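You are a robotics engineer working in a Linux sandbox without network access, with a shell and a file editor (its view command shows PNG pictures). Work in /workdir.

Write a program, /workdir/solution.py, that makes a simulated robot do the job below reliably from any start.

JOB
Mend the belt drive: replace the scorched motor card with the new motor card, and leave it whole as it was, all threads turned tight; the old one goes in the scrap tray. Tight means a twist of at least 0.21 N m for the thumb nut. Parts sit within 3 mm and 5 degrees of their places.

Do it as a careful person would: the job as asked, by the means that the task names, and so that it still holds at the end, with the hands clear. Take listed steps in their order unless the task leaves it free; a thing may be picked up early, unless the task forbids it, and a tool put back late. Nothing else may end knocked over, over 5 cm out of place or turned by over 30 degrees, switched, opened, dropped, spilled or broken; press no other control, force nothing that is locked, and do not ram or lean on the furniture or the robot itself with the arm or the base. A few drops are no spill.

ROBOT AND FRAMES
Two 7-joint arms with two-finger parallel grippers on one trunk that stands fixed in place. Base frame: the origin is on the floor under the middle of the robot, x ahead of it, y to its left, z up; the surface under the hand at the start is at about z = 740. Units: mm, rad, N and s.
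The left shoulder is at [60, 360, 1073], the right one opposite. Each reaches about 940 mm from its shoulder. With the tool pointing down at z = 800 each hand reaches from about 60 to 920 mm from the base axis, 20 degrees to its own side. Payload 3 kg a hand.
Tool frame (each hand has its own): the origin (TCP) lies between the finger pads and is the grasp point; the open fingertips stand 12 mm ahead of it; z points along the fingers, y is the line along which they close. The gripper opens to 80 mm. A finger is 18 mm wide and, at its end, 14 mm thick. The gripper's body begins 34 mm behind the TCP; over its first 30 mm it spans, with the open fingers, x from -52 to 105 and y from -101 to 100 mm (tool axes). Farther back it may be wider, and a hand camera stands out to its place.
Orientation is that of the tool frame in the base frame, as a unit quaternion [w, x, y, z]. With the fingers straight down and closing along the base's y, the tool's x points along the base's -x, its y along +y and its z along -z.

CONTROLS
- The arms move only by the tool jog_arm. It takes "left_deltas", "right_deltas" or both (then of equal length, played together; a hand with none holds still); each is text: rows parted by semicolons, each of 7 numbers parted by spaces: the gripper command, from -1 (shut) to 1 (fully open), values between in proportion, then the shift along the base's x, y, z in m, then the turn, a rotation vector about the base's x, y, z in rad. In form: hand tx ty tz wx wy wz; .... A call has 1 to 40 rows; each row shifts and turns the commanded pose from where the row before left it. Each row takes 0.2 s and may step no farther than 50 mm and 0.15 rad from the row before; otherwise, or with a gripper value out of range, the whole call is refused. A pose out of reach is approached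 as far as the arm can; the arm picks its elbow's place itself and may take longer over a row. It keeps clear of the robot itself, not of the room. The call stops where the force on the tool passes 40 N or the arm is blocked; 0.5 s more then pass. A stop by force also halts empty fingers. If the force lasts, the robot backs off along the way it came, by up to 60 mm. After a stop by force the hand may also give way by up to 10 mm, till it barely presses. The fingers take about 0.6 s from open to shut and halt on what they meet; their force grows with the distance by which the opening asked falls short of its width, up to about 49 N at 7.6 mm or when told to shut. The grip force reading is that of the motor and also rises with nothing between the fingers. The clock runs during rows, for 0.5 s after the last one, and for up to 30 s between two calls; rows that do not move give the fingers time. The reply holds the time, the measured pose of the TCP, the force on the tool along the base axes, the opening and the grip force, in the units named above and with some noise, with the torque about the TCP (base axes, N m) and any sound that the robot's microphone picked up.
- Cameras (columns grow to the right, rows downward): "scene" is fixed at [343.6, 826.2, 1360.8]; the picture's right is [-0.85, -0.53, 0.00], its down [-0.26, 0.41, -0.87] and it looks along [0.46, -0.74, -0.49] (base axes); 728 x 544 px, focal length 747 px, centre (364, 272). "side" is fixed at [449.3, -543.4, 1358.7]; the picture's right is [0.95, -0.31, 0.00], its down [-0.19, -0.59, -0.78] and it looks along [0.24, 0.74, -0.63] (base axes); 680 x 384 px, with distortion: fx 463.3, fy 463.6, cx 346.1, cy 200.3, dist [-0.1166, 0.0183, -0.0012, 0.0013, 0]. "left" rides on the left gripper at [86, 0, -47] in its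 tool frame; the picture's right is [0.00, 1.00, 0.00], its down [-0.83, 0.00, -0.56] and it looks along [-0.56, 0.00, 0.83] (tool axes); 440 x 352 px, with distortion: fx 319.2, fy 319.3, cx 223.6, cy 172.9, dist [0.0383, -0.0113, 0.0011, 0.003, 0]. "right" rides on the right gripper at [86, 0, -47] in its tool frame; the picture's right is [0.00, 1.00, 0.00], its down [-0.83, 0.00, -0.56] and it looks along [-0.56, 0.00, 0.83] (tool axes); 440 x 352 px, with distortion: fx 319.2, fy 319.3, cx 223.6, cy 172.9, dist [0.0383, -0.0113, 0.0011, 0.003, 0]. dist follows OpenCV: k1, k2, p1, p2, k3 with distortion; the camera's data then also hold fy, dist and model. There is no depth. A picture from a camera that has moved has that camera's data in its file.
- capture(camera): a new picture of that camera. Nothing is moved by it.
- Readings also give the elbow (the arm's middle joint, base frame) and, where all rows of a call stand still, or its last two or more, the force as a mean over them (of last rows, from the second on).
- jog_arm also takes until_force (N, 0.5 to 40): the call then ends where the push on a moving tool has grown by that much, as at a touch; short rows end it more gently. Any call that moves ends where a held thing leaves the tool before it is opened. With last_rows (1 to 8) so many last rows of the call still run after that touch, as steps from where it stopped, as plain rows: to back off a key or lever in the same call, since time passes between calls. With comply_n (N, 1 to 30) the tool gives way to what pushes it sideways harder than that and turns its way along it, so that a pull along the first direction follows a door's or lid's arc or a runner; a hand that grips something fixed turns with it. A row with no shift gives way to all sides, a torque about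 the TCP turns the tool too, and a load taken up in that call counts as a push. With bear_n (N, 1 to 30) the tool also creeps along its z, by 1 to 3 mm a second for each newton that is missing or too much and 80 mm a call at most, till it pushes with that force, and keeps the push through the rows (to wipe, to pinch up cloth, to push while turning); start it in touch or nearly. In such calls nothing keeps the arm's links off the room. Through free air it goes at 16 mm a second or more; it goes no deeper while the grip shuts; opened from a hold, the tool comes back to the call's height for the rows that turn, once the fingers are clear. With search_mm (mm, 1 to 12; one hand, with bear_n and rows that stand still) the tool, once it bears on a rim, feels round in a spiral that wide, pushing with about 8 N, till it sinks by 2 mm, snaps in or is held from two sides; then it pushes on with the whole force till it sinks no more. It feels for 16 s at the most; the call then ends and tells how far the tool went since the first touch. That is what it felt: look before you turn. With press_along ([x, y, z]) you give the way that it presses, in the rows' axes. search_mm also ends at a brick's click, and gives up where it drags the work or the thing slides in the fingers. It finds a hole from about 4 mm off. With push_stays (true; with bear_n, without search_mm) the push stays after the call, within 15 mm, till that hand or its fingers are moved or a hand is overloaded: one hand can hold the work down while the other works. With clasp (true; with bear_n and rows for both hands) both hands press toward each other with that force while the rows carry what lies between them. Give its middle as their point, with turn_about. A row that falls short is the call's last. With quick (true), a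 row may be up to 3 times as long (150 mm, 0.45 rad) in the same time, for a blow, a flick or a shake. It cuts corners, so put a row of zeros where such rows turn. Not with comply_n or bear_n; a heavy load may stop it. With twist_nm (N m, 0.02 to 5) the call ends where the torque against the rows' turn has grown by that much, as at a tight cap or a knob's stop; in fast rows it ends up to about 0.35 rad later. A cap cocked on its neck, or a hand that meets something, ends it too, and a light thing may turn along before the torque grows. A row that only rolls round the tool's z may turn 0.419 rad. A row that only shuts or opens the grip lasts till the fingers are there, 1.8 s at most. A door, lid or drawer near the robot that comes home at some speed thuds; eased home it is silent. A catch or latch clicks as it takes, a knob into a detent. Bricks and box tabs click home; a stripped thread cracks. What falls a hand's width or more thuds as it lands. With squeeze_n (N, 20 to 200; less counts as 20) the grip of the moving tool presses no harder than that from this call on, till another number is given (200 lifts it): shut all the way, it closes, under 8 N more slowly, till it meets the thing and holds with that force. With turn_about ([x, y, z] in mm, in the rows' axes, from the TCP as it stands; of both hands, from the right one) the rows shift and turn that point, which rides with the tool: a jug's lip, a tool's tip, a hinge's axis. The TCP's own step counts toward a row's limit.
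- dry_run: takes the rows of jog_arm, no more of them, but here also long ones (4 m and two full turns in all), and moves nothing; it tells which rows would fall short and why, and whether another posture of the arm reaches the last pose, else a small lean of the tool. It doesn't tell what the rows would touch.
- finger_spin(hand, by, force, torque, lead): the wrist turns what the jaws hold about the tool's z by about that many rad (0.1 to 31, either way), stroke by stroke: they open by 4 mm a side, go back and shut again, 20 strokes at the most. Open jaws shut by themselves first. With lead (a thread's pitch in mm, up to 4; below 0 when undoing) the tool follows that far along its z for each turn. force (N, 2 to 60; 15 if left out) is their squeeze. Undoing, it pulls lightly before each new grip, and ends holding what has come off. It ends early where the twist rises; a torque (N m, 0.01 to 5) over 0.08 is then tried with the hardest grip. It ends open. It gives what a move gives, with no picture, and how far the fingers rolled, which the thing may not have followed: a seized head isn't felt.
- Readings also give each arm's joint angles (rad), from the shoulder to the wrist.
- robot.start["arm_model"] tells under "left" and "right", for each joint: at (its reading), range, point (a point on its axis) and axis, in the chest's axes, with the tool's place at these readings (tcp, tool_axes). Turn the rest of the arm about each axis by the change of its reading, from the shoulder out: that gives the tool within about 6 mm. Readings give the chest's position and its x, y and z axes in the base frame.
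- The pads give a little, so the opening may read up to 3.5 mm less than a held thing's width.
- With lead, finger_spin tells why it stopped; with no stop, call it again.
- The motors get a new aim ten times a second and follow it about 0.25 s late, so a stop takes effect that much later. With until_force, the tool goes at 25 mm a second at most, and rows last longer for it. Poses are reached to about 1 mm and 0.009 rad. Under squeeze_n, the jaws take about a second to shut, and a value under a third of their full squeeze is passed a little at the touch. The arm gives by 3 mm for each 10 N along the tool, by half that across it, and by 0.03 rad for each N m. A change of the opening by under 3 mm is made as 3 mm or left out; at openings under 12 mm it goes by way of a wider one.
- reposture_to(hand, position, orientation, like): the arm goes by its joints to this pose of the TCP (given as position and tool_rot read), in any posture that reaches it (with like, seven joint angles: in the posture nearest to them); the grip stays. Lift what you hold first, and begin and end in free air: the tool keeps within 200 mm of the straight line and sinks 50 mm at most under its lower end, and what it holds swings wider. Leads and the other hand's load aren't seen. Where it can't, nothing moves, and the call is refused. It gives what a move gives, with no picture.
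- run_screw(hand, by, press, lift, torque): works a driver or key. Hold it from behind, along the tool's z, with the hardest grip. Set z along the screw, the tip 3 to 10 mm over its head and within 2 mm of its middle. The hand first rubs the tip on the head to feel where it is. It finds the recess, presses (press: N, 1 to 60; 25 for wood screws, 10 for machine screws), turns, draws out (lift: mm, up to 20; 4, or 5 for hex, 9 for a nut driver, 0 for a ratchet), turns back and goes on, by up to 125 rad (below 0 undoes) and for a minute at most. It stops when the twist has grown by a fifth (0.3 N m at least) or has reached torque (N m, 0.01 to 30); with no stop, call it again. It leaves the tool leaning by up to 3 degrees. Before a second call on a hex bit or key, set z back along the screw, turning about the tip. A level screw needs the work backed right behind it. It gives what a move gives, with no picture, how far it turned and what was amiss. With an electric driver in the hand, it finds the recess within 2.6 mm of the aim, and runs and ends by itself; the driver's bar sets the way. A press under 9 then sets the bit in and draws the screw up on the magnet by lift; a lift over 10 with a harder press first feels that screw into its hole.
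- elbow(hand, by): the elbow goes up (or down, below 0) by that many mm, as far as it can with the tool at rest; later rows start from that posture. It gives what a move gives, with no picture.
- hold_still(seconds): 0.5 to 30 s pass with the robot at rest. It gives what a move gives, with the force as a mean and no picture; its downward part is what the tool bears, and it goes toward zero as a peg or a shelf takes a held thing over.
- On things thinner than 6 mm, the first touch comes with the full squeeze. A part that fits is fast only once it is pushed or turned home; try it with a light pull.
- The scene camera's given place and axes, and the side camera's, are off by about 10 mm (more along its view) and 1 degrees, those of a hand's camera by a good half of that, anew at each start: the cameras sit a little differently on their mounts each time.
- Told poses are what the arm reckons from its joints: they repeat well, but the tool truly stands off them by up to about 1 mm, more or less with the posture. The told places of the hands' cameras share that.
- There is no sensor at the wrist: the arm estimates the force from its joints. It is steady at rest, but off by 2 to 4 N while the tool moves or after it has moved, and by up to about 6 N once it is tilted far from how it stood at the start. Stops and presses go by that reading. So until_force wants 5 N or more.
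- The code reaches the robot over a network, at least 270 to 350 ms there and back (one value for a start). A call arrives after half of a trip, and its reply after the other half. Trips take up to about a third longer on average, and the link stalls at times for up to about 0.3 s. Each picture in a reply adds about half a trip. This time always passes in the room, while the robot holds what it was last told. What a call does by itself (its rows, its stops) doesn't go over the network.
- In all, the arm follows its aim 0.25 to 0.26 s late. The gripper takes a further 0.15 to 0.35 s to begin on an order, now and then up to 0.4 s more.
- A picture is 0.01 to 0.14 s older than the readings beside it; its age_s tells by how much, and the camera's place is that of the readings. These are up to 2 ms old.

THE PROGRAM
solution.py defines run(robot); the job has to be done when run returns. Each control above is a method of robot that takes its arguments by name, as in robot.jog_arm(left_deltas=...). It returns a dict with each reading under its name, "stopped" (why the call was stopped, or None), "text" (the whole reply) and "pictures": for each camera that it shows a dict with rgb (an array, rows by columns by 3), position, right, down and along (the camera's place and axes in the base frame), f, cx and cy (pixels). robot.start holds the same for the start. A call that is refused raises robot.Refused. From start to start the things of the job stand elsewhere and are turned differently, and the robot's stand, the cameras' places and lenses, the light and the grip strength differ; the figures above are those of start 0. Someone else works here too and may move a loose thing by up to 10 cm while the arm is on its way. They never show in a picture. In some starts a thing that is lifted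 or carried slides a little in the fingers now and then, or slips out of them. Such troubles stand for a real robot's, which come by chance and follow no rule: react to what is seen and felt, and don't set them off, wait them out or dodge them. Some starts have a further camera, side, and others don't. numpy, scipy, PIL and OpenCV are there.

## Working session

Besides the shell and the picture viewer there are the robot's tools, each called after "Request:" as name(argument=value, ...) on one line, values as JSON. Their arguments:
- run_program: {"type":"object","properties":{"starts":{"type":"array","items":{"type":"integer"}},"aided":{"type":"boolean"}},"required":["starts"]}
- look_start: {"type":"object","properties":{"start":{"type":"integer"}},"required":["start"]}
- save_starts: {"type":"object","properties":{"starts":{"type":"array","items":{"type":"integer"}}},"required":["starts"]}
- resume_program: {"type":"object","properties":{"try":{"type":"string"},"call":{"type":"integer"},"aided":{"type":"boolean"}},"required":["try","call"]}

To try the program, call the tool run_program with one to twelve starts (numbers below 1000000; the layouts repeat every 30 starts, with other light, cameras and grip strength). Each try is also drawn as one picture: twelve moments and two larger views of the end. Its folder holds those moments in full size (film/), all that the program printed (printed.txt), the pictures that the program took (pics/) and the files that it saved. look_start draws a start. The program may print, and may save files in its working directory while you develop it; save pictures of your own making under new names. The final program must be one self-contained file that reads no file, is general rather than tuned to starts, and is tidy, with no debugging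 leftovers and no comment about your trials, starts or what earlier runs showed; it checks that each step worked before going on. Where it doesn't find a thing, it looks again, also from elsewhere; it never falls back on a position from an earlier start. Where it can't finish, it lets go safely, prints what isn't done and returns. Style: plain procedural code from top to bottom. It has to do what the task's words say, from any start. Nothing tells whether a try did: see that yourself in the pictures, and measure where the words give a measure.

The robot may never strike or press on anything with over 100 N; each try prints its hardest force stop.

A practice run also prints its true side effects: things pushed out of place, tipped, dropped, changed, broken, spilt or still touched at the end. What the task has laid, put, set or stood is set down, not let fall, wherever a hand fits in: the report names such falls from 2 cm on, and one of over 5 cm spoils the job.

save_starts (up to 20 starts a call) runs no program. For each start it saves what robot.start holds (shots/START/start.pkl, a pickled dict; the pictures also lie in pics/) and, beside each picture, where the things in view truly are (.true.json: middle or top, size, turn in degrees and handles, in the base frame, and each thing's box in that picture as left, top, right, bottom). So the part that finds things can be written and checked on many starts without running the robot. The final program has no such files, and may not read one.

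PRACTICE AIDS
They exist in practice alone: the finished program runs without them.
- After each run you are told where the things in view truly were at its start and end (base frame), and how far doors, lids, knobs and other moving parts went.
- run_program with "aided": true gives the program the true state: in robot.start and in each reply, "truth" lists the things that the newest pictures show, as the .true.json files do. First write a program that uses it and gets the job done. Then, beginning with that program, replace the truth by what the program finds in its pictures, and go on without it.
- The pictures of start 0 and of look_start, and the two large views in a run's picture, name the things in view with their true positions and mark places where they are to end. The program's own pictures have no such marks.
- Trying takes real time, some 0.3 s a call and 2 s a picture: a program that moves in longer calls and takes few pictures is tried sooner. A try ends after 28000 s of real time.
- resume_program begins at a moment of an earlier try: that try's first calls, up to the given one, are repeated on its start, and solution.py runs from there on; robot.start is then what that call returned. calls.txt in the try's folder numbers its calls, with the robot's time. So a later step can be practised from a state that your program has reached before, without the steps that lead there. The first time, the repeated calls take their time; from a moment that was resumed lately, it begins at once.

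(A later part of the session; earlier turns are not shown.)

View /workdir/v/a.png

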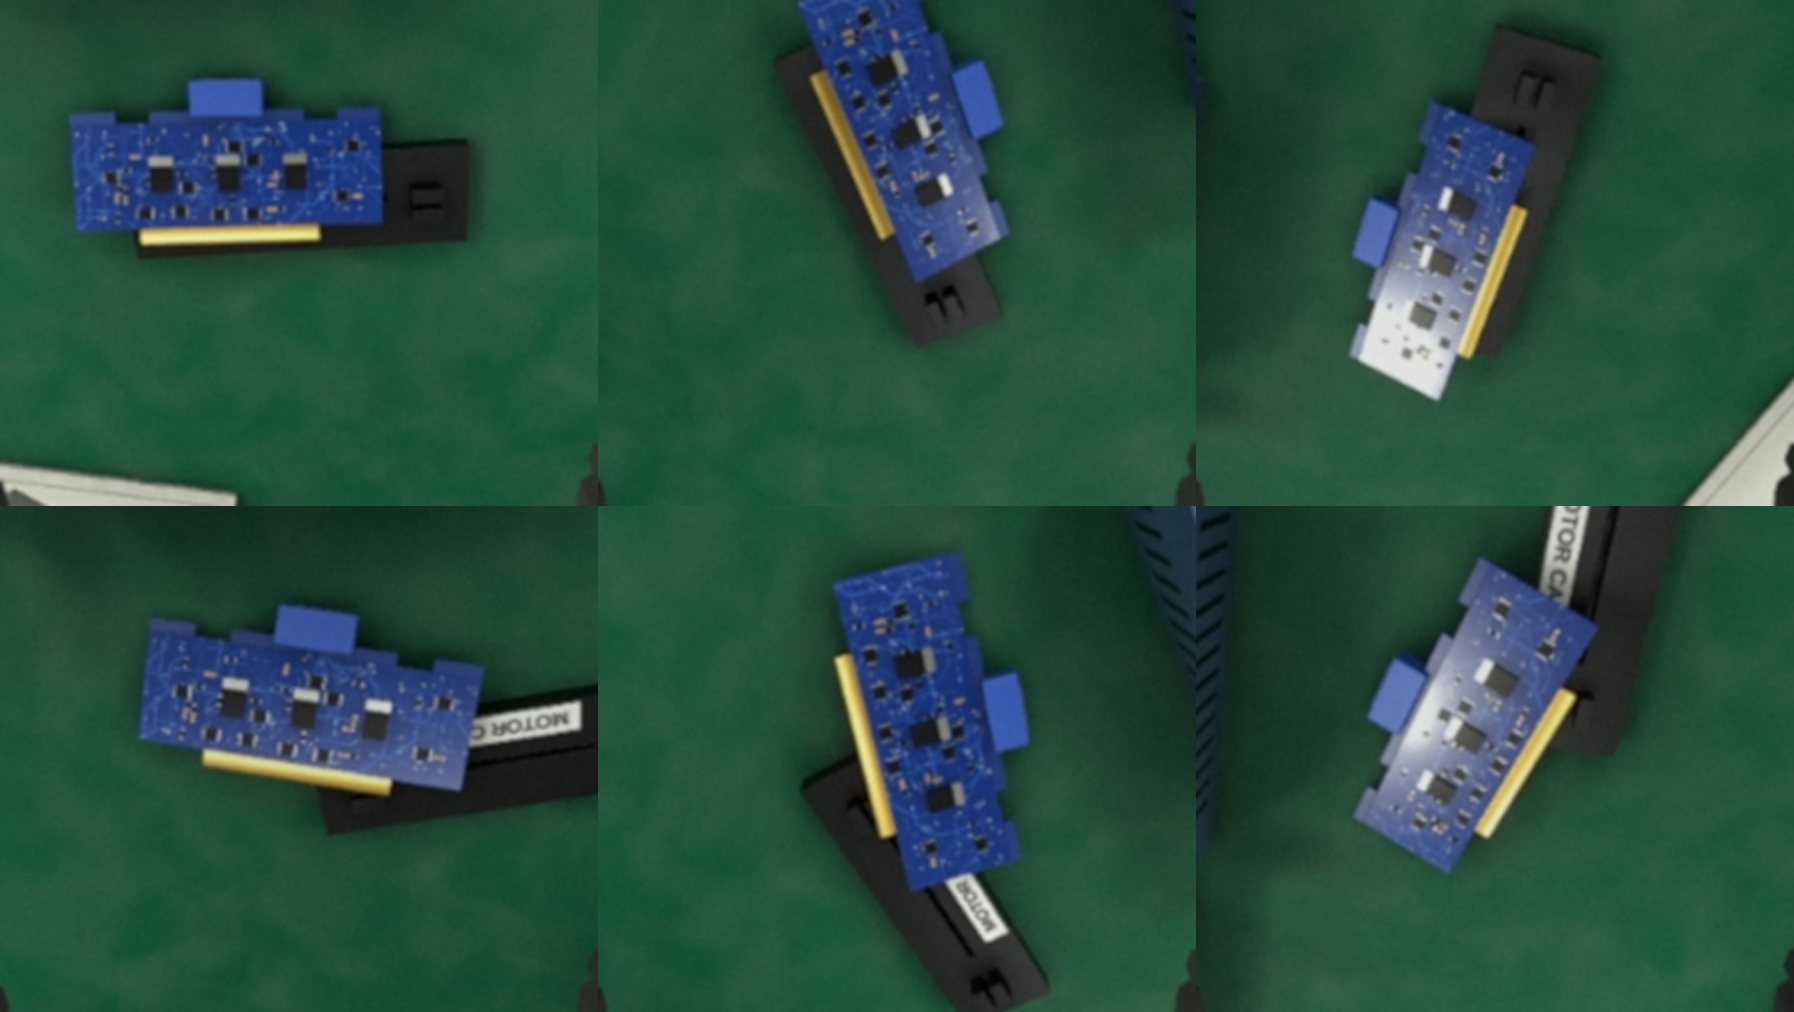

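```bash
cd /workdir; wc -l src/*.py; ls runs | tail -15; cat src/a_geom.py src/b_parts.py
```

```text
  173 src/a_geom.py
  108 src/b_parts.py
  315 src/c_vision.py
  210 src/d_motion.py
  271 src/e_plan.py
  220 src/f_handle.py
  317 src/g_rescue.py
  365 src/h_job.py
 1979 total
029_start68
029_start69
029_start71
030_start72
030_start73
030_start74
030_start75
030_start76
030_start77
030_start78
030_start79
030_start80
030_start81
030_start82
030_start83
from contextlib import suppress
from itertools import islice, product

import cv2
import numpy as np
from scipy.spatial.transform import Rotation

# ---------------------------------------------------------------- frames (4 x 4, mm, degrees)


def frame(x=0.0, y=0.0, z=0.0, yaw=0.0, pitch=0.0, roll=0.0):
    T = np.eye(4)
    T[:3, :3] = Rotation.from_euler('ZYX', [yaw, pitch, roll], degrees=True).as_matrix()
    T[:3, 3] = x, y, z
    return T


def nudge(v):
    """The frame of a shift v[:3] and a rotation vector v[3:] in degrees."""
    T = np.eye(4)
    T[:3, :3] = cv2.Rodrigues(np.radians(np.asarray(v[3:6], float)))[0]
    T[:3, 3] = v[:3]
    return T


def inv(T):
    out = np.eye(4)
    out[:3, :3] = T[:3, :3].T
    out[:3, 3] = -T[:3, :3].T @ T[:3, 3]
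    return out


def unit(vector):
    return vector / max(np.linalg.norm(vector), 1e-9)


def apply(T, points):
    return np.asarray(points, float) @ T[:3, :3].T + T[:3, 3]


def moved(T, x=0.0, y=0.0, z=0.0):
    return frame(x, y, z) @ T


def at_height(T, z):
    return moved(T, z=z - T[2, 3])


def turned(T, rotation):
    """T turned about its own origin by a rotation vector in the base's axes."""
    return frame(*T[:3, 3]) @ nudge([0, 0, 0, *rotation]) @ frame(*-T[:3, 3]) @ T


def yaw_of(T):
    return np.degrees(np.arctan2(T[1, 0], T[0, 0]))


def tilt_of(T):
    return np.degrees(np.arccos(np.clip(T[2, 2], -1, 1)))


def wrap(angle, period=360.0):
    return (angle + period / 2) % period - period / 2


def turn_between(A, B):
    return np.degrees(Rotation.from_matrix(B[:3, :3] @ A[:3, :3].T).as_rotvec())


def gap(A, B):
    """How far two frames lie apart, in mm and in degrees."""
    return np.linalg.norm(A[:3, 3] - B[:3, 3]), np.linalg.norm(turn_between(A, B))


def fingers_down(x=0.0, y=0.0, z=0.0, yaw=0.0, pitch=0.0):
    """A tool frame that points down. A positive pitch lifts the hand's camera."""
    return frame(x, y, z, yaw, pitch) @ np.diag([-1.0, 1.0, -1.0, 1.0])


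# ---------------------------------------------------------------- solid models

OTHER, GREEN, STEEL, BLUE, YELLOW, DARK, LIGHT, RED = range(8)


def prism(outline, low, high, colour, edges=True):
    outline = np.asarray(outline, float)
    n = len(outline)
    side = np.roll(outline, -1, 0) - outline
    normals = np.c_[side[:, 1], -side[:, 0], np.zeros(n)] / np.linalg.norm(side, axis=1)[:, None]
    normals = np.r_[normals, [[0, 0, -1], [0, 0, 1]]]
    corners = np.r_[np.c_[outline, np.full(n, low)], np.c_[outline, np.full(n, high)]]
    offsets = (normals @ corners.T).max(1)
    return dict(corners=corners, normals=normals, offsets=offsets, colour=colour, edges=edges,
                flat=high - low < 0.1)


def box(x, y, length, width, low, high, colour, edges=True):
    signs = np.array([[-1, -1], [1, -1], [1, 1], [-1, 1]])
    return prism([x, y] + signs * [length / 2, width / 2], low, high, colour, edges)


def cylinder(x, y, diameter, low, high, colour, edges=True):
    a = np.arange(20) * np.pi / 10
    return prism([x, y] + np.c_[np.cos(a), np.sin(a)] * diameter * 0.503, low, high, colour, edges)


def shifted(solids, x=0.0, y=0.0, z=0.0):
    return [dict(s, corners=s['corners'] + [x, y, z], offsets=s['offsets'] + s['normals'] @ [x, y, z])
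            for s in solids]


def model(solids, spacing=3.0):
    """Solids with points sampled along their edges; seams within one colour are left out."""
    rows = []
    for s in solids:
        n = len(s['corners']) // 2
        for i in range(n if s['edges'] else 0):
            j = (i + 1) % n
            lines = [(n + i, n + j, i, n + 1)]
            if not s['flat']:
                lines += [(i, j, i, n), (j, n + j, i, j)]
            for a, b, face_a, face_b in lines:
                start, run = s['corners'][a], s['corners'][b] - s['corners'][a]
                length = np.linalg.norm(run)
                count = max(1, int(length / spacing))
                normal_a, normal_b = s['normals'][face_a], s['normals'][face_b]
                points = start + np.outer((np.arange(count) + 0.5) / count, run)
                seam = np.zeros(count, bool)
                for other in solids:
                    if other is not s and other['colour'] == s['colour'] and not s['flat']:
                        for step in (normal_a - normal_b, normal_b - normal_a):
                            depth = (points + 0.1 * step) @ other['normals'].T - other['offsets']
                            seam |= (depth < 0).all(1)
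                outward = normal_a if s['flat'] else normal_a + normal_b
                if s['flat']:
                    normal_a = normal_b
                kind = s['flat'] or normal_a @ normal_b < 0.7, s['flat'], s['colour']
                rows += [np.r_[p, run / length, normal_a, normal_b, outward, kind] for p in points[~seam]]
    rows = np.array(rows)
    return dict(solids=solids, points=rows[:, :3], tangents=rows[:, 3:6], normal_a=rows[:, 6:9],
                normal_b=rows[:, 9:12], outward=rows[:, 12:15], sharp=rows[:, 15] > 0, mark=rows[:, 16] > 0,
                colour=rows[:, 17], corners=np.concatenate([s['corners'] for s in solids]))


def centre_of(shape, T):
    return apply(T, (shape['corners'].min(0) + shape['corners'].max(0)) / 2)


def lowest(shape, T):
    return apply(T, shape['corners'])[:, 2].min()


def laid_at(shape, T, x, y, z):
    """The shape, turned as in T, with its centre over x, y and its lowest point at the height z."""
    return moved(T, *([x, y] - centre_of(shape, T)[:2]), z - lowest(shape, T))


def hidden(points, eye, solids):
    """Which of the points the solids hide from the eye."""
    result = np.zeros(len(points), bool)
    for s in solids:
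        if s['flat']:
            continue
        room = s['offsets'] - 0.15 - s['normals'] @ eye
        rate = (points - eye) @ s['normals'].T
        rate = np.where(np.abs(rate) < 1e-9, 1e-9, rate)
        t = room / rate
        enter = np.where(rate < 0, t, 0).max(1)
        leave = np.where(rate > 0, t, 1).min(1)
        result |= np.maximum(enter, 0) < np.minimum(leave, 1)
    return result


# ---------------------------------------------------------------- the parts, each with z = 0 at its foot

TABLE = 740.0
HEIGHT_DOUBT = 0.3
STUD_X, STUD_TOP = 77.0, 141.0
COVER_Z, NUT_Z, PLATE_Z, FILTER_Z, COMB_Z, CARD_Z = 48.0, 130.0, 92.0, 109.0, 64.0, 15.0
COMB_X, HOLDER_Z = 42.0, 5.0


def card_solids(colour):
    tops = [box(x, 0, length, 2.2, 53.4, 58.6, colour) for x, length in ((-59, 19), (0, 69), (59, 19))]
    return [box(0, 0, 137, 2.2, 0, 53.5, colour), box(0, 0, 32, 10, 57.4, 72.4, colour)] + tops


NUT = [cylinder(0, 0, 28, 4, 16.3, YELLOW), cylinder(0, 0, 6, 17, 17, DARK)]
NUT_BOSS = [cylinder(0, 0, 14, 0.3, 4, YELLOW), cylinder(0, 0, 6, 0, 0.3, DARK)]
COVER = [box(0, 0, 180, 122, 0, 82, STEEL), box(0, 0, 50, 14, 96, 108, DARK, False),
         box(0, 0, 46, 8, 82, 96, DARK, False)]
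COVER += [box(7 * i, y, 3, 32, 82.05, 82.05, DARK) for i in range(-6, 7) for y in (-33.5, 33.5)]
FILTER = [box(0, 0, 58, 58, 0, 14, LIGHT), box(0, 0, 48, 48, 14.05, 14.05, DARK)]
PLATE = [box(0, 0, 170, 100, 0, 2.3, LIGHT), box(0, 0, 50, 50, 2.3, 20.6, DARK)]
COMB = [box(0, 0, 14, 84, 0.2, 19.3, YELLOW)]
COMB_SLITS = [box(0, y, width, slit, 0, depth, YELLOW)
              for y in (-30, 0, 30) for width, slit, depth in ((14, 5.5, 0.2), (14.6, 3, 9.5))]
CARD = card_solids(BLUE)
HOLDER = [box(0, 0, 160, 48, 0, 11, DARK), box(0, -16, 71, 12.4, 11.05, 11.05, LIGHT)]
HOLDER += [box(x, 0, 14, 16, 11, 24, DARK, False) for x in (-59, 59)]
TRAY = [box(0, 0, 184, 114, 0, 4, RED, False)] + [box(x, 0, 3, 104, 0, 25, RED) for x in (-93.5, 93.5)]
TRAY += [box(0, y, 174, 3, 0, 25, RED) for y in (-58.5, 58.5)]
BASE = [box(0, 0, 180, 122, 0, 48, LIGHT)]
CLOSED = BASE + shifted(COVER, z=COVER_Z) + shifted(NUT, -STUD_X, 0, NUT_Z) + shifted(NUT, STUD_X, 0, NUT_Z)
CHASSIS = [box(0, y, 180, 2.7, 0, 46, LIGHT) for y in (-59.65, 59.65)]
CHASSIS += [box(x, 0, 14.6, 109.4, 46, PLATE_Z, LIGHT) for x in (-77.4, 77.4)]
CHASSIS += shifted(card_solids(RED), 0, -30, CARD_Z) + shifted(card_solids(GREEN), 0, 30, CARD_Z)

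STUDS = [cylinder(x, 0, 5.8, PLATE_Z, STUD_TOP, LIGHT) for x in (-STUD_X, STUD_X)]
HAND = [box(-8.5, 0, 87, 202, -130, -34, LIGHT), box(70, 0, 70, 50, -80, -34, DARK),
        box(0, 0, 120, 120, -270, -130, LIGHT)]


def part(name, solids, colours, underside=(), **traits):
    """A thing of the job.

    Grip is the tool's frame in the part's, seat the part's frame in the drive's. From entry above its seat the part
    is guided in, and unpressed it rests that much above it. Smaller shifts in the fingers than blur cannot be seen,
    and of a glossy part, which mirrors the bench, only how far it has sunk.
    Set aside, it stands at its place on the bench or at its perch on another thing; hold is the hand and grip for it.
    Once it has fallen, it may lie in any of its postures, and is taken by a handle: a point, an axis and a width.
    """
    plain = dict(period=180, squeeze=200, hands=('left', 'right'), rests=0.0, blur=0.0, glossy=False,
                 postures=[frame()])
    return dict(plain, name=name, shape=model(solids), all_round=model(solids + list(underside)), colours=colours,
                pose=None, on=None, place=None, hold=None, fallen=False, barred=[]) | traits


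def rolled(*angles):
    return [frame(roll=angle) for angle in angles]


X, Y, Z = np.eye(3)
drive = part('drive', CLOSED, [STEEL], grip=fingers_down(z=148), opening=40, width=13.8)
holder = part('card holder', HOLDER + shifted(CARD, z=HOLDER_Z), [BLUE])
tray = part('scrap tray', TRAY, [RED])
nuts = [part('thumb nut', NUT, [YELLOW], NUT_BOSS, period=15, grip=fingers_down(z=15), opening=42, width=26.7,
             blur=2.5, glossy=True, on=drive, seat=frame(x, 0, NUT_Z), entry=15, rests=6.0, hands=('left',),
             hold=('left', fingers_down(z=15)), perch=frame(47 * np.sign(x), 0, 82),
             postures=rolled(0, 90, -90, 180), handles=[(10 * Z, X, 26.7)], tight=False, tries=0)
        for x in (-STUD_X, STUD_X)]
cover = part('cover', COVER, [STEEL], grip=fingers_down(z=100), opening=40, width=13.8,
             on=drive, seat=frame(z=COVER_Z), entry=53, handles=[(102 * Z, Y, 13.8), (102 * Z, X, 49.7)])
air_filter = part('air filter', FILTER, [LIGHT, DARK], period=90, grip=fingers_down(z=13), opening=76, width=57.5,
                  squeeze=25, on=drive, seat=frame(z=FILTER_Z), entry=10,
                  postures=rolled(0, 90, -90), handles=[(y * Y + 7 * Z, X, 57.5) for y in (0, 18, -18)])
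plate = part('fan plate', PLATE, [LIGHT, DARK], grip=fingers_down(z=17), opening=70, width=49.7,
             on=drive, seat=frame(z=PLATE_Z), entry=54, handles=[(13 * Z, Y, 49.7), (13 * Z, X, 49.7)])
combs = [part('card comb', COMB, [YELLOW], COMB_SLITS, grip=fingers_down(0, -19, 23, -90, 22), opening=19, width=13.2,
              on=drive, seat=frame(x, 0, COMB_Z), entry=15,
              postures=rolled(0, 90, -90, 180) + [frame(pitch=90), frame(pitch=-90)],
              handles=[(y * Y + 10 * Z, axis, width) for y in (0, 19, 36) for axis, width in ((X, 13.2), (Z, 18.8))])
         for x in (-COMB_X, COMB_X)]
old_card, new_card = (part(name, CARD, [BLUE], grip=fingers_down(z=67, pitch=10), opening=16, width=9.5, blur=2.5,
                           on=on, seat=frame(z=CARD_Z), perch=frame(z=HOLDER_Z), entry=82, rests=5.7,
                           postures=rolled(0, 86, -86), handles=[(65 * Z, X, 31.5), (65 * Z, Y, 9.5)])
                      for name, on in (('scorched card', drive), ('new card', holder)))
CASING = nuts + [cover, air_filter, plate] + combs
PARKING_ORDER = [cover, plate, air_filter] + combs
THINGS = CASING + [old_card, new_card, drive, holder, tray]


def rest_on(thing, carrier):
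    """Notes that the thing is now in or on the carrier, or (None) on its own, and how drive and holder then look."""
    thing['on'] = carrier
    closed = cover['on'] is drive
    solids = BASE + STUDS if closed else CHASSIS + STUDS
    for t in nuts + [cover] if closed else THINGS:
        if t['on'] is drive:
            solids = solids + shifted(t['shape']['solids'], *t['seat'][:3, 3])
    drive['shape'] = model(solids)
    stocked = new_card['on'] is holder
    holder.update(shape=model(HOLDER + shifted(CARD, z=HOLDER_Z) * stocked), colours=[BLUE if stocked else DARK])


def whereabouts(thing):
    if thing['on'] is None:
        return thing['pose']
    return whereabouts(thing['on']) @ thing['seat' if thing['on'] is drive else 'perch']
```

```bash
cd /workdir; cat src/c_vision.py src/d_motion.py
```

```text
# ---------------------------------------------------------------- pictures

MOUNT = np.array([[0, -0.8262, -0.5633, 86.0], [1, 0, 0, 0], [0, -0.5633, 0.8262, -47.0], [0, 0, 0, 1]])
mount_error = {'left': np.eye(4), 'right': np.eye(4)}
calibrated = {'left': False, 'right': False}


def make_view(hand, picture, tool, opening, load=None):
    told = np.eye(4)
    told[:3] = np.c_[picture['right'], picture['down'], picture['along'], picture['position']]
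    told[:3, :3] = Rotation.from_matrix(told[:3, :3]).as_matrix()
    rgb = cv2.GaussianBlur(picture['rgb'].astype(np.float32), (0, 0), 0.7)
    return dict(hand=hand, told=told, tool=tool, opening=opening, load=load, rgb=rgb,
                colours=classify(rgb), focal=np.array([picture['f'], picture.get('fy', picture['f'])]),
                centre=np.array([picture['cx'], picture['cy']]), dist=picture.get('dist', np.zeros(5)))


def classify(rgb):
    r, g, b = np.moveaxis(cv2.GaussianBlur(rgb, (0, 0), 0.7) + 4, 2, 0)
    brightest = np.maximum(np.maximum(r, g), b)
    colours = np.where(brightest < 105, DARK, LIGHT).astype(np.uint8)
    colours[(g > 1.5 * r) & (g > 1.1 * b) & (g > 24)] = GREEN
    colours[(b > 1.3 * r) & (b > 1.05 * g) & (b > 45)] = STEEL
    colours[(b > 2.0 * r) & (b > 1.55 * g) & (b > 45)] = BLUE
    colours[(r > 1.5 * b) & (g > 1.3 * b) & (r > 0.85 * g) & (r > 50)] = YELLOW
    colours[(r > 1.6 * g) & (r > 1.6 * b) & (r > 50)] = RED
    return colours


def camera(view):
    return view['told'] @ mount_error[view['hand']]


def pixels(view, points):
    """Where points, given in the camera's frame, show in the picture."""
    xy = np.clip(points[..., :2] / np.maximum(points[..., 2:], 1.0), -1.6, 1.6)
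    x, y = xy[..., 0], xy[..., 1]
    k1, k2, p1, p2, k3 = view['dist']
    r = x * x + y * y
    scale = 1 + r * (k1 + r * (k2 + r * k3))
    bent = np.stack([x * scale + 2 * p1 * x * y + p2 * (r + 2 * x * x),
                     y * scale + 2 * p2 * x * y + p1 * (r + 2 * y * y)], -1)
    return bent * view['focal'] + view['centre']


def on_plane(view, uv, z):
    """The points at height z that these pixels show."""
    flat = (np.asarray(uv, float).reshape(-1, 1, 2) - view['centre']) / view['focal']
    xy = cv2.undistortPoints(flat, np.eye(3), np.asarray(view['dist'], float)).reshape(-1, 2)
    C = camera(view)
    rays = np.c_[xy, np.ones(len(xy))] @ C[:3, :3].T
    return C[:3, 3] + rays * ((z - C[2, 3]) / np.minimum(rays[:, 2], -1e-3))[:, None]


def in_picture(view, uv, margin=0.0):
    height, width = view['colours'].shape
    return ((uv >= margin) & (uv <= [width - 1 - margin, height - 1 - margin])).all(-1)


def finger_mask(view):
    """The pixels that the hand's own fingers, and the load between them, may cover."""
    key = 'fingers', mount_error[view['hand']].tobytes()
    if key not in view:
        spare = 1.5 if calibrated[view['hand']] else 11.0
        mask = np.zeros(view['colours'].shape, np.uint8)
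        to_camera = inv(camera(view)) @ view['tool']
        for side in (-1, 1):
            for thick, wide, back, tip in ((15, 19, -14, 12), (26, 22, -36, -12)):
                corners = box(0, side * (view['opening'] + thick) / 2, wide + 2 * spare, thick + 2 * spare,
                              back, tip + spare, DARK)['corners']
                uv = pixels(view, apply(to_camera, corners))
                cv2.fillConvexPoly(mask, cv2.convexHull(np.round(uv).astype(np.int32)), 1)
        if view['load']:
            load = render(view, view['load']['thing']['shape'], to_camera @ view['load']['grasp']) < 255
            mask |= cv2.dilate(load.astype(np.uint8), np.ones((15, 15), np.uint8))
        view[key] = mask > 0
    return view[key]


def open_to_view(view, uv, margin=0.0):
    ok = in_picture(view, uv, margin)
    at = np.round(uv[ok]).astype(int)
    ok[ok] = ~finger_mask(view)[at[:, 1], at[:, 0]]
    return ok


# ---------------------------------------------------------------- fitting a model to a picture's edges


def match_edges(view, shape, to_camera, reach):
    """For each edge point of the model in sight, the picture's edge across it within reach (mm)."""
    eye = inv(to_camera)[:3, 3]
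    points = shape['points']
    front_a = ((eye - points) * shape['normal_a']).sum(1) > 0
    front_b = ((eye - points) * shape['normal_b']).sum(1) > 0
    rim = front_a != front_b
    index = np.flatnonzero((rim | (front_a & shape['sharp'])) & ~(shape['mark'] & (reach > 3.5)))
    seen = apply(to_camera, points[index])
    index = index[open_to_view(view, pixels(view, seen), 3) & (seen[:, 2] > 15)]
    index = index[~hidden(points[index], eye, shape['solids'])]
    points = points[index]
    seen = apply(to_camera, points)
    uv = pixels(view, seen)
    if len(points) == 0:
        return dict(points=points, across=uv, target=uv, weight=np.zeros(0), span=np.zeros(0), count=0)
    along = pixels(view, apply(to_camera, points + 0.5 * shape['tangents'][index])) - uv
    along /= np.linalg.norm(along, axis=1)[:, None] + 1e-9
    across = along[:, ::-1] * [1, -1]
    outward = pixels(view, apply(to_camera, points + 0.5 * shape['outward'][index])) - uv
    across *= np.where((across * outward).sum(1) < 0, -1, 1)[:, None]
    span = np.clip(reach * view['focal'][0] / seen[:, 2], 1.5, 30)
    limit = np.ceil(span.max()) + 2.5
    steps = np.arange(-limit, limit + 0.1, 0.5)
    at = (uv[:, None] + steps[:, None] * across[:, None]).astype(np.float32)
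    profile = sum(cv2.remap(view['rgb'], at + (slide * along[:, None]).astype(np.float32), None, cv2.INTER_LINEAR,
                            borderMode=cv2.BORDER_REPLICATE) for slide in (-1.2, 0, 1.2)) / 3
    own = cv2.remap(view['colours'], at, None, cv2.INTER_NEAREST) == shape['colour'][index, None]
    change = profile[:, 4:] - profile[:, :-4]
    slope = np.linalg.norm(change, axis=2)
    before, peak, after, steps = slope[:, 2:-4], slope[:, 3:-3], slope[:, 4:-2], steps[5:-5]
    peaks = (peak >= before) & (peak > after) & (peak > 9) & (np.abs(steps) <= span[:, None])
    brighter_outside = change[:, 3:-3].sum(2) > 0
    peaks &= ~shape['mark'][index, None] | (brighter_outside == (shape['colour'][index, None] == DARK))
    merit = peaks * np.sqrt(peak) * np.exp(-(steps / span[:, None]) ** 2)
    merit *= 1 + rim[index, None] * (own[:, :-10] & ~own[:, 10:])
    best = merit.argmax(1)
    before, peak, after = (a[np.arange(len(best)), best] for a in (before, peak, after))
    offset = steps[best] + 0.25 * (before - after) / np.minimum(before - 2 * peak + after, -1e-3)
    found = peaks.any(1)
    return dict(points=points[found], across=across[found], target=(uv + offset[:, None] * across)[found],
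                weight=np.minimum(peak[found] / 40, 1), span=span[found], count=len(points))


def misses(view, match, to_camera):
    return ((pixels(view, apply(to_camera, match['points'])) - match['target']) * match['across']).sum(1)


def solve(views, matches, place, x, sigma, slack=0.6, rounds=3):
    """Robust least squares for x, with a prior of 0 +- sigma; place(view, x) is model to camera."""
    def residuals(x):
        return np.concatenate([misses(v, m, place(v, x)) for v, m in zip(views, matches)])

    weight = np.concatenate([m['weight'] for m in matches])
    tolerance = slack * np.concatenate([m['span'] for m in matches])
    for _ in range(rounds):
        r = residuals(x)
        J = np.stack([(residuals(x + 0.01 * e) - r) / 0.01 for e in np.eye(len(x))], 1)
        w = 0.5 * weight / (1 + (r / tolerance) ** 2) ** 2
        x = x - np.linalg.solve((J.T * w) @ J + np.diag(sigma ** -2.0), (J.T * w) @ r + x / sigma ** 2)
    return x


def fit(views, shape, place, sigma, reaches=(6, 4, 3, 2, 1), x=None):
    """Returns the fitted x and the share of the model's edges that the pictures then bear out."""
    sigma = np.asarray(sigma, float)
    x = np.zeros(len(sigma)) if x is None else x
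    for reach in reaches:
        matches = [match_edges(v, shape, place(v, x), reach) for v in views]
        x = solve(views, matches, place, x, sigma)
    close = sum((np.abs(misses(v, m, place(v, x))) < 1.0).sum() for v, m in zip(views, matches))
    return x, close / max(sum(m['count'] for m in matches), 20)


def fit_resting(views, shape, T, reaches=(6, 4, 3, 2, 1)):
    """Refines place and heading of a thing that rests on something level."""
    def pose(x):
        return frame(T[0, 3] + x[0], T[1, 3] + x[1], T[2, 3], x[2]) @ frame(*-T[:3, 3]) @ T

    x, quality = fit(views, shape, lambda v, x: inv(camera(v)) @ pose(x), [15, 15, 10], reaches)
    return pose(x), quality


def fit_free(views, shape, T, sigma=(10, 10, 10, 5, 5, 5), reaches=(6, 4, 3, 2, 1)):
    x, quality = fit(views, shape, lambda v, x: inv(camera(v)) @ T @ nudge(x), sigma, reaches)
    return T @ nudge(x), quality


def match_card_ends(view, to_camera):
    """Matches the foot's corner and the tab's shoulder of a card that is seen edge-on, or gives None."""
    points = np.array([[68.5, 0, 0], [16, 0, 57.4]]) * [np.sign(inv(to_camera)[0, 3]), 1, 1]
    uv = pixels(view, apply(to_camera, points))
    rows, columns = np.indices(view['colours'].shape)
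    corridor = np.abs(columns - np.interp(rows, uv[:, 1], uv[:, 0])) < 26
    blue = ((view['colours'] == BLUE) & corridor).sum(1)
    bluish = (np.isin(view['colours'], (BLUE, STEEL)) & corridor).sum(1)
    tip, shoulder = np.round(uv[:, 1]).astype(int)
    corners = [r for r in range(max(tip - 40, 4), tip + 40) if bluish[r:r + 12].min() > 1 and not bluish[r - 4:r - 2].any()]
    steps = [(blue[r:r + 4].mean() - blue[r - 4:r].mean(), r) for r in range(shoulder - 60, shoulder + 20)]
    if not corners or max(steps)[0] < 10:
        return None
    uv[:, 1] = corners[0] - 1.5, max(steps)[1] - 0.5
    return dict(points=points, across=np.array([[0, 1], [0, 1]]), target=uv, weight=np.full(2, 4), span=np.full(2, 99))


def calibrate(views, shape, poses):
    """Finds the camera's true seat on the hand from views of one thing, fitted in each view alone."""
    hand = views[0]['hand']
    matches = [match_edges(v, shape, inv(camera(v)) @ T, 1) for v, T in zip(views, poses)]
    middle = np.mean([T[:3, 3] for T in poses], 0)
    start = frame(middle[0], middle[1], TABLE, yaw_of(poses[0]))

    def pose(x):
        return start @ frame(x[6], x[7], x[8], x[9])

    def place(view, x):
        return inv(view['told'] @ nudge(x[:6])) @ pose(x)

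    sigma = np.array([8, 8, 8, 1, 1, 1, 30, 30, HEIGHT_DOUBT, 5.0])
    x = solve(views, matches, place, np.zeros(10), sigma, 100, 4)
    x = solve(views, matches, place, x, sigma, 2, 4)
    x, quality = fit(views, shape, place, sigma, (1.5, 1), x)
    mount_error[hand] = nudge(x[:6])
    return pose(x), quality


# ---------------------------------------------------------------- searching a picture for a model


def render(view, shape, to_camera, scale=1.0):
    """The colours that the model would show, 255 where it is not."""
    height, width = view['colours'].shape
    canvas = np.full((int(height * scale), int(width * scale)), 255, np.uint8)
    eye = inv(to_camera)[:3, 3]
    for s in sorted(shape['solids'], key=lambda s: s['corners'][:, 2].mean() * np.sign(eye[2])):
        seen = apply(to_camera, s['corners'])
        if seen[:, 2].min() > 5 and not (s['flat'] and eye[2] < s['corners'][0, 2]):
            hull = cv2.convexHull(np.round(pixels(view, seen) * scale * 8).astype(np.int32))
            cv2.fillConvexPoly(canvas, hull, int(s['colour']), shift=3)
    return canvas


LIKENESS = np.array([  # rows: the colour expected; columns: the colour seen
    [0, 0, 0, 0, 0, 0, 0, 0],
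    [0, 1, 0, 0, 0, .3, 0, 0],
    [0, -1, 1, .4, -1, .1, -.5, -1],
    [0, -1, .5, 1, -.5, .2, -.3, -1],
    [0, -.4, -1, -1, 1, 0, .3, 0],
    [0, -.6, -.3, -.3, -1, 1, 0, -1],
    [0, -.6, -.6, -1, -.3, .2, 1, -1],
    [0, -1, -1, -1, -.5, -.3, -.5, 1]], np.float32)


def likeness(view, shape, T):
    """How well the picture's colours bear out the model there (1 at best), and how much of it is in sight."""
    canvas = render(view, shape, inv(camera(view)) @ T)
    inside = (canvas < 255) & ~finger_mask(view)
    if inside.sum() < 30:
        return -1.0, 0.0
    outline = cv2.convexHull(pixels(view, apply(inv(camera(view)) @ T, shape['corners'])).astype(np.float32))
    seen = np.zeros(canvas.shape, np.uint8)
    cv2.fillConvexPoly(seen, outline.astype(np.int32), 1)
    share = (seen & ~finger_mask(view)).sum() / max(cv2.contourArea(outline), 1)
    return LIKENESS[canvas[inside], view['colours'][inside]].mean(), min(share, 1.0)


def slide_model(view, shape, T, radius, scale):
    """Slides the model's picture by up to radius (mm); returns the best score and the pose that goes with it."""
    to_camera = inv(camera(view)) @ T
    canvas = render(view, shape, to_camera, scale)
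    if (canvas < 255).sum() < 12:
        return -1.0, T
    middle = shape['corners'].mean(0)
    seen = apply(to_camera, middle)
    pad = int(min(radius * view['focal'][0] * scale / seen[2], 60)) + 1
    rim = (cv2.dilate((canvas < 255).astype(np.uint8), np.ones((7, 7), np.uint8)) > 0) & (canvas == 255)
    left, top, width, height = cv2.boundingRect((rim | (canvas < 255)).astype(np.uint8))
    colours = np.where(finger_mask(view), OTHER, view['colours']).astype(np.uint8)
    colours = cv2.resize(colours, canvas.shape[::-1], interpolation=cv2.INTER_NEAREST)
    colours = np.pad(colours, pad)[top:top + height + 2 * pad, left:left + width + 2 * pad]
    canvas, rim = (a[top:top + height, left:left + width] for a in (canvas, rim))
    shown = [c for c in np.unique(canvas) if c < 255]
    areas = np.array([(canvas == c).sum() for c in shown])
    score = 0.4 * cv2.matchTemplate(LIKENESS[GREEN][colours], (rim / max(rim.sum(), 1)).astype(np.float32),
                                    cv2.TM_CCORR)
    for c, area, part in zip(shown, areas, np.sqrt(areas) / np.sqrt(areas).sum()):
        score += cv2.matchTemplate(LIKENESS[c][colours], (canvas == c).astype(np.float32), cv2.TM_CCORR) * part / area
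    row, column = np.unravel_index(score.argmax(), score.shape)
    middle = apply(T, middle)
    there = on_plane(view, pixels(view, seen) + (np.array([column, row]) - pad) / scale, middle[2])[0]
    return score.max(), moved(T, *(there - middle))


def search(view, shape, guesses, radius, keep=3):
    """The best of the guessed poses of a resting thing, slid into place and fitted: (pose, quality)."""
    size = np.ptp(shape['corners'], axis=0).max()
    tried = []
    for T in guesses:
        distance = np.linalg.norm(T[:3, 3] - camera(view)[:3, 3])
        scale = min(1.0, 90 * distance / (size * view['focal'][0]))
        tried.append((*slide_model(view, shape, T, radius, scale), scale))
    best = None, -1.0
    for _, T, scale in sorted(tried, key=lambda t: -t[0])[:keep]:
        T = slide_model(view, shape, T, radius / 2, scale)[1]
        T, quality = fit_resting([view], shape, T)
        alike, share = likeness(view, shape, T)
        quality = np.sqrt(quality * max(alike, 0)) * min(1.0, share / 0.3)
        if quality > best[1]:
            best = T, quality
    return best


def blobs(view, wanted, z, least_area, most_area=np.inf):
    """Middles (at height z) of the patches of the wanted colours whose area (mm2) lies in these bounds."""
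    mask = (np.isin(view['colours'], wanted) & ~finger_mask(view)).astype(np.uint8)
    mask = cv2.morphologyEx(mask, cv2.MORPH_CLOSE, np.ones((5, 5), np.uint8))
    mask = cv2.morphologyEx(mask, cv2.MORPH_OPEN, np.ones((3, 3), np.uint8))
    _, _, stats, centres = cv2.connectedComponentsWithStats(mask)
    found = []
    for area, centre in sorted(zip(stats[1:, 4], centres[1:]), key=lambda b: -b[0]):
        point = on_plane(view, centre, z)[0]
        if least_area < area * (np.linalg.norm(point - camera(view)[:3, 3]) / view['focal'][0]) ** 2 < most_area:
            found.append(point)
    return found


# ---------------------------------------------------------------- moving the arms

SIDE = {'left': 1, 'right': -1}
REACH = 708.0
CLEAR_HEIGHT = 910.0
link = {}
jaws = {'left': 80, 'right': 80}
held = {'left': None, 'right': None}


class Setback(Exception):
    """A step did not go as it should have."""


def reading(hand, name):
    return link['reading'][f'{hand}_{name}']


def pose_of(hand):
    w, x, y, z = reading(hand, 'tool_rot')
    T = frame(*reading(hand, 'position'))
    T[:3, :3] = Rotation.from_quat([x, y, z, w]).as_matrix()
    return T


def shoulder(hand):
    return np.array([60.0, 360.0 * SIDE[hand], 1073.0])


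def bearing(hand, point):
    x, y = np.asarray(point)[:2] - shoulder(hand)[:2]
    return np.degrees(np.arctan2(y, x))


def attitude(hand, T):
    """The tool's lean from straight down, as a rotation vector, and its heading, unwound as the wrist has it."""
    lean = unit(np.cross([0, 0, -1], T[:3, 2])) * (180 - tilt_of(T))
    middle = bearing(hand, T[:3, 3]) - 45 * SIDE[hand]
    return lean, middle + wrap(yaw_of(nudge([0, 0, 0, *-lean]) @ T) + 180 - middle)


def spare_reach(hand, T):
    """How many mm the arm could stretch beyond T; below zero where it does not get there."""
    wrist = T[:3, 3] - 207 * T[:3, 2] - shoulder(hand)
    along = wrist @ T[:3, 2]
    stretch = np.hypot(along, np.linalg.norm(wrist - along * T[:3, 2]) - 88)
    twist = attitude(hand, T)[1] - bearing(hand, T[:3, 3]) + 45 * SIDE[hand]
    return REACH - stretch if stretch > 330 and abs(twist) < 152 else -1000.0


def send(hand, steps, **options):
    """Plays steps of (opening, tool frame) from the present pose. Returns why the arm stopped, if it did."""
    aim = pose_of(hand)
    for first in range(0, len(steps), 40):
        rows = []
        for jaws[hand], T in steps[first:first + 40]:
            shift = np.round(T[:3, 3] - aim[:3, 3], 1)
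            turn = np.round(np.radians(turn_between(aim, T)), 3)
            aim = moved(turned(aim, np.degrees(turn)), *shift)
            rows.append(' '.join(f'{v:.4f}' for v in (jaws[hand] / 40 - 1, *shift / 1000, *turn)))
        link['reading'] = link['robot'].jog_arm(**{f'{hand}_deltas': '; '.join(rows)}, **options)
        if link['reading']['stopped']:
            return link['reading']['stopped']
    return None


def route(hand, stations, pace=45.0, opening=None):
    """Steps from the present pose through the stations, easing in and out of each."""
    A, opening = pose_of(hand), jaws[hand] if opening is None else opening
    steps = [] if opening == jaws[hand] else [(opening, A)]
    for B in stations:
        (lean_a, yaw_a), (lean_b, yaw_b) = attitude(hand, A), attitude(hand, B)
        turn = np.hypot(np.linalg.norm(lean_b - lean_a), yaw_b - yaw_a)
        count = int(max(gap(A, B)[0] / pace, turn / min(pace / 3, 7.5))) + 1
        weights = np.minimum(np.minimum(np.arange(count + 1), np.arange(count, -1, -1)) + 0.5, 1)
        for t in np.cumsum(weights) / weights.sum() if count > 1 else [1.0]:
            T = fingers_down(*(1 - t) * A[:3, 3] + t * B[:3, 3], (1 - t) * yaw_a + t * yaw_b)
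            steps.append((opening, turned(T, (1 - t) * lean_a + t * lean_b)))
        A = B
    return steps


def hand_over(hand):
    """Notes that the hand no longer holds its load, which is now on the bench below it. Returns the load."""
    hold, held[hand] = held[hand], None
    thing, T = hold['thing'], pose_of(hand) @ hold['grasp']
    thing['pose'] = frame(*centre_of(thing['shape'], T)[:2], TABLE, yaw_of(T))
    return thing


def check_hold(hand):
    if held[hand] and reading(hand, 'width') < held[hand]['width'] - 4:
        thing = hand_over(hand)
        thing['fallen'] = True
        raise Setback(f"the {thing['name']} slipped out of the fingers")


def go(hand, *stations, pace=45.0, opening=None, slack=10.0):
    """Moves through free air, and makes sure that the hand arrived."""
    stopped = send(hand, route(hand, stations, pace, opening))
    check_hold(hand)
    if stopped:
        raise Setback(f'the {hand} arm was stopped on its way')
    here = pose_of(hand)
    if gap(here, stations[-1])[0] > slack or gap(here, stations[-1])[1] > 5:
        send(hand, route(hand, [moved(here, *(here - stations[-1])[:3, 3])]))
        raise Setback(f'the {hand} arm fell short')


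def clear_height(hand, T):
    """The height at which the hand, held as in T, and its load pass over everything on the bench."""
    points = [[0, 0, 25]] + [c for s in HAND for c in s['corners']]
    if held[hand]:
        points += list(apply(held[hand]['grasp'], held[hand]['thing']['shape']['corners']))
    return CLEAR_HEIGHT + T[2, 3] - apply(T, points)[:, 2].min()


def idle_pose(hand):
    return fingers_down(400, 520 * SIDE[hand], 1100)


def unwind(hand):
    """High over the bench, brings the arm back to its plain posture."""
    here = pose_of(hand)
    go(hand, at_height(here, max(here[2, 3], 1020)), slack=60)
    T = idle_pose(hand)
    x, y, z, w = Rotation.from_matrix(T[:3, :3]).as_quat().tolist()
    side = float(np.radians(bearing(hand, T[:3, 3])))
    link['reading'] = link['robot'].reposture_to(hand=hand, position=T[:3, 3].tolist(), orientation=[w, x, y, z],
                                                 like=[side, -0.4, 0, 2.3, 0, 1.2, side])


def travel(hand, T, opening=None):
    """Up to a height that clears the work, across, and down to T; the other hand makes way first."""
    other = 'left' if hand == 'right' else 'right'
    if gap(T, idle_pose(hand))[0] > 1 and gap(pose_of(other), idle_pose(other))[0] > 30:
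        travel(other, idle_pose(other))
    if abs(reading(hand, 'joint angles')[2]) > 1.3 and not held[hand]:
        unwind(hand)
    here, pace = pose_of(hand), 35 if held[hand] else 45
    if np.linalg.norm((T - here)[:2, 3]) < 12 and gap(here, T)[1] < 10:
        return go(hand, T, pace=pace, opening=opening)
    height = max(clear_height(hand, here), clear_height(hand, T))
    if here[2, 3] < height - 3 and opening not in (None, jaws[hand]):
        go(hand, at_height(here, height))
    stations = [at_height(S, height) for S in (pose_of(hand), T) if S[2, 3] < height - 3]
    return go(hand, *stations, T, pace=pace, opening=opening)


def settle(hand, T, within=0.8):
    """Steers the measured pose onto T, always from above, so that the joints' play lies as it will further down."""
    go(hand, T, pace=25)
    for _ in range(3):
        if np.linalg.norm((pose_of(hand) - T)[:2, 3]) < within and gap(pose_of(hand), T)[1] < within:
            break
        go(hand, moved(T, z=6), T, pace=6.5)


def feel(hand, rise, force=6.0, pace=5.0):
    """Moves slowly up or down until something pushes back. Tells whether something did."""
    stopped = send(hand, route(hand, [moved(pose_of(hand), z=rise)], pace), until_force=force)
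    check_hold(hand)
    return bool(stopped)


def sink(hand, z, slack):
    """Feels gently down to the height z. Tells whether the hand came within slack of it."""
    for pace in (1.6, 0.8):
        feel(hand, z - pose_of(hand)[2, 3], pace=pace)
        if pose_of(hand)[2, 3] < z + slack:
            return True
    return False


def set_jaws(hand, opening, **options):
    send(hand, [(opening, pose_of(hand))], **options)
    return reading(hand, 'width')


def roll_steps(start, opening, angle):
    """Steps that roll the tool by the angle, anticlockwise seen from above."""
    count = int(abs(angle) / 23) + 1
    return [(opening, start @ frame(yaw=-angle * t)) for t in np.arange(1, count + 1) / count]


def wrist_angle(hand):
    return np.degrees(reading(hand, 'joint angles')[6])


def photograph(hand, mask_load=True):
    picture = link['robot'].capture(camera=hand)['pictures'][hand]
    return make_view(hand, picture, pose_of(hand), reading(hand, 'width'), held[hand] if mask_load else None)


def view_from(hand, T):
    travel(hand, T, None if held[hand] else 80)
    return photograph(hand)


def viewpoint(hand, point, distance, turn=0.0):
    """A tool frame from which the camera looks at the point, leaning outward as far as the reach asks."""
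    side = bearing(hand, point)
    for farther, lean in product((0, 60, 120, 200), range(0, 50, 5)):
        T = frame(yaw=side) @ frame(pitch=-lean) @ fingers_down(yaw=turn, pitch=10)
        T = moved(T, *(point - apply(T @ MOUNT, [0, 0, distance + farther])))
        if spare_reach(hand, T) > 8 and T[2, 3] > clear_height(hand, T) - 30:
            return T
    raise Setback(f'the {hand} hand cannot look there')
```

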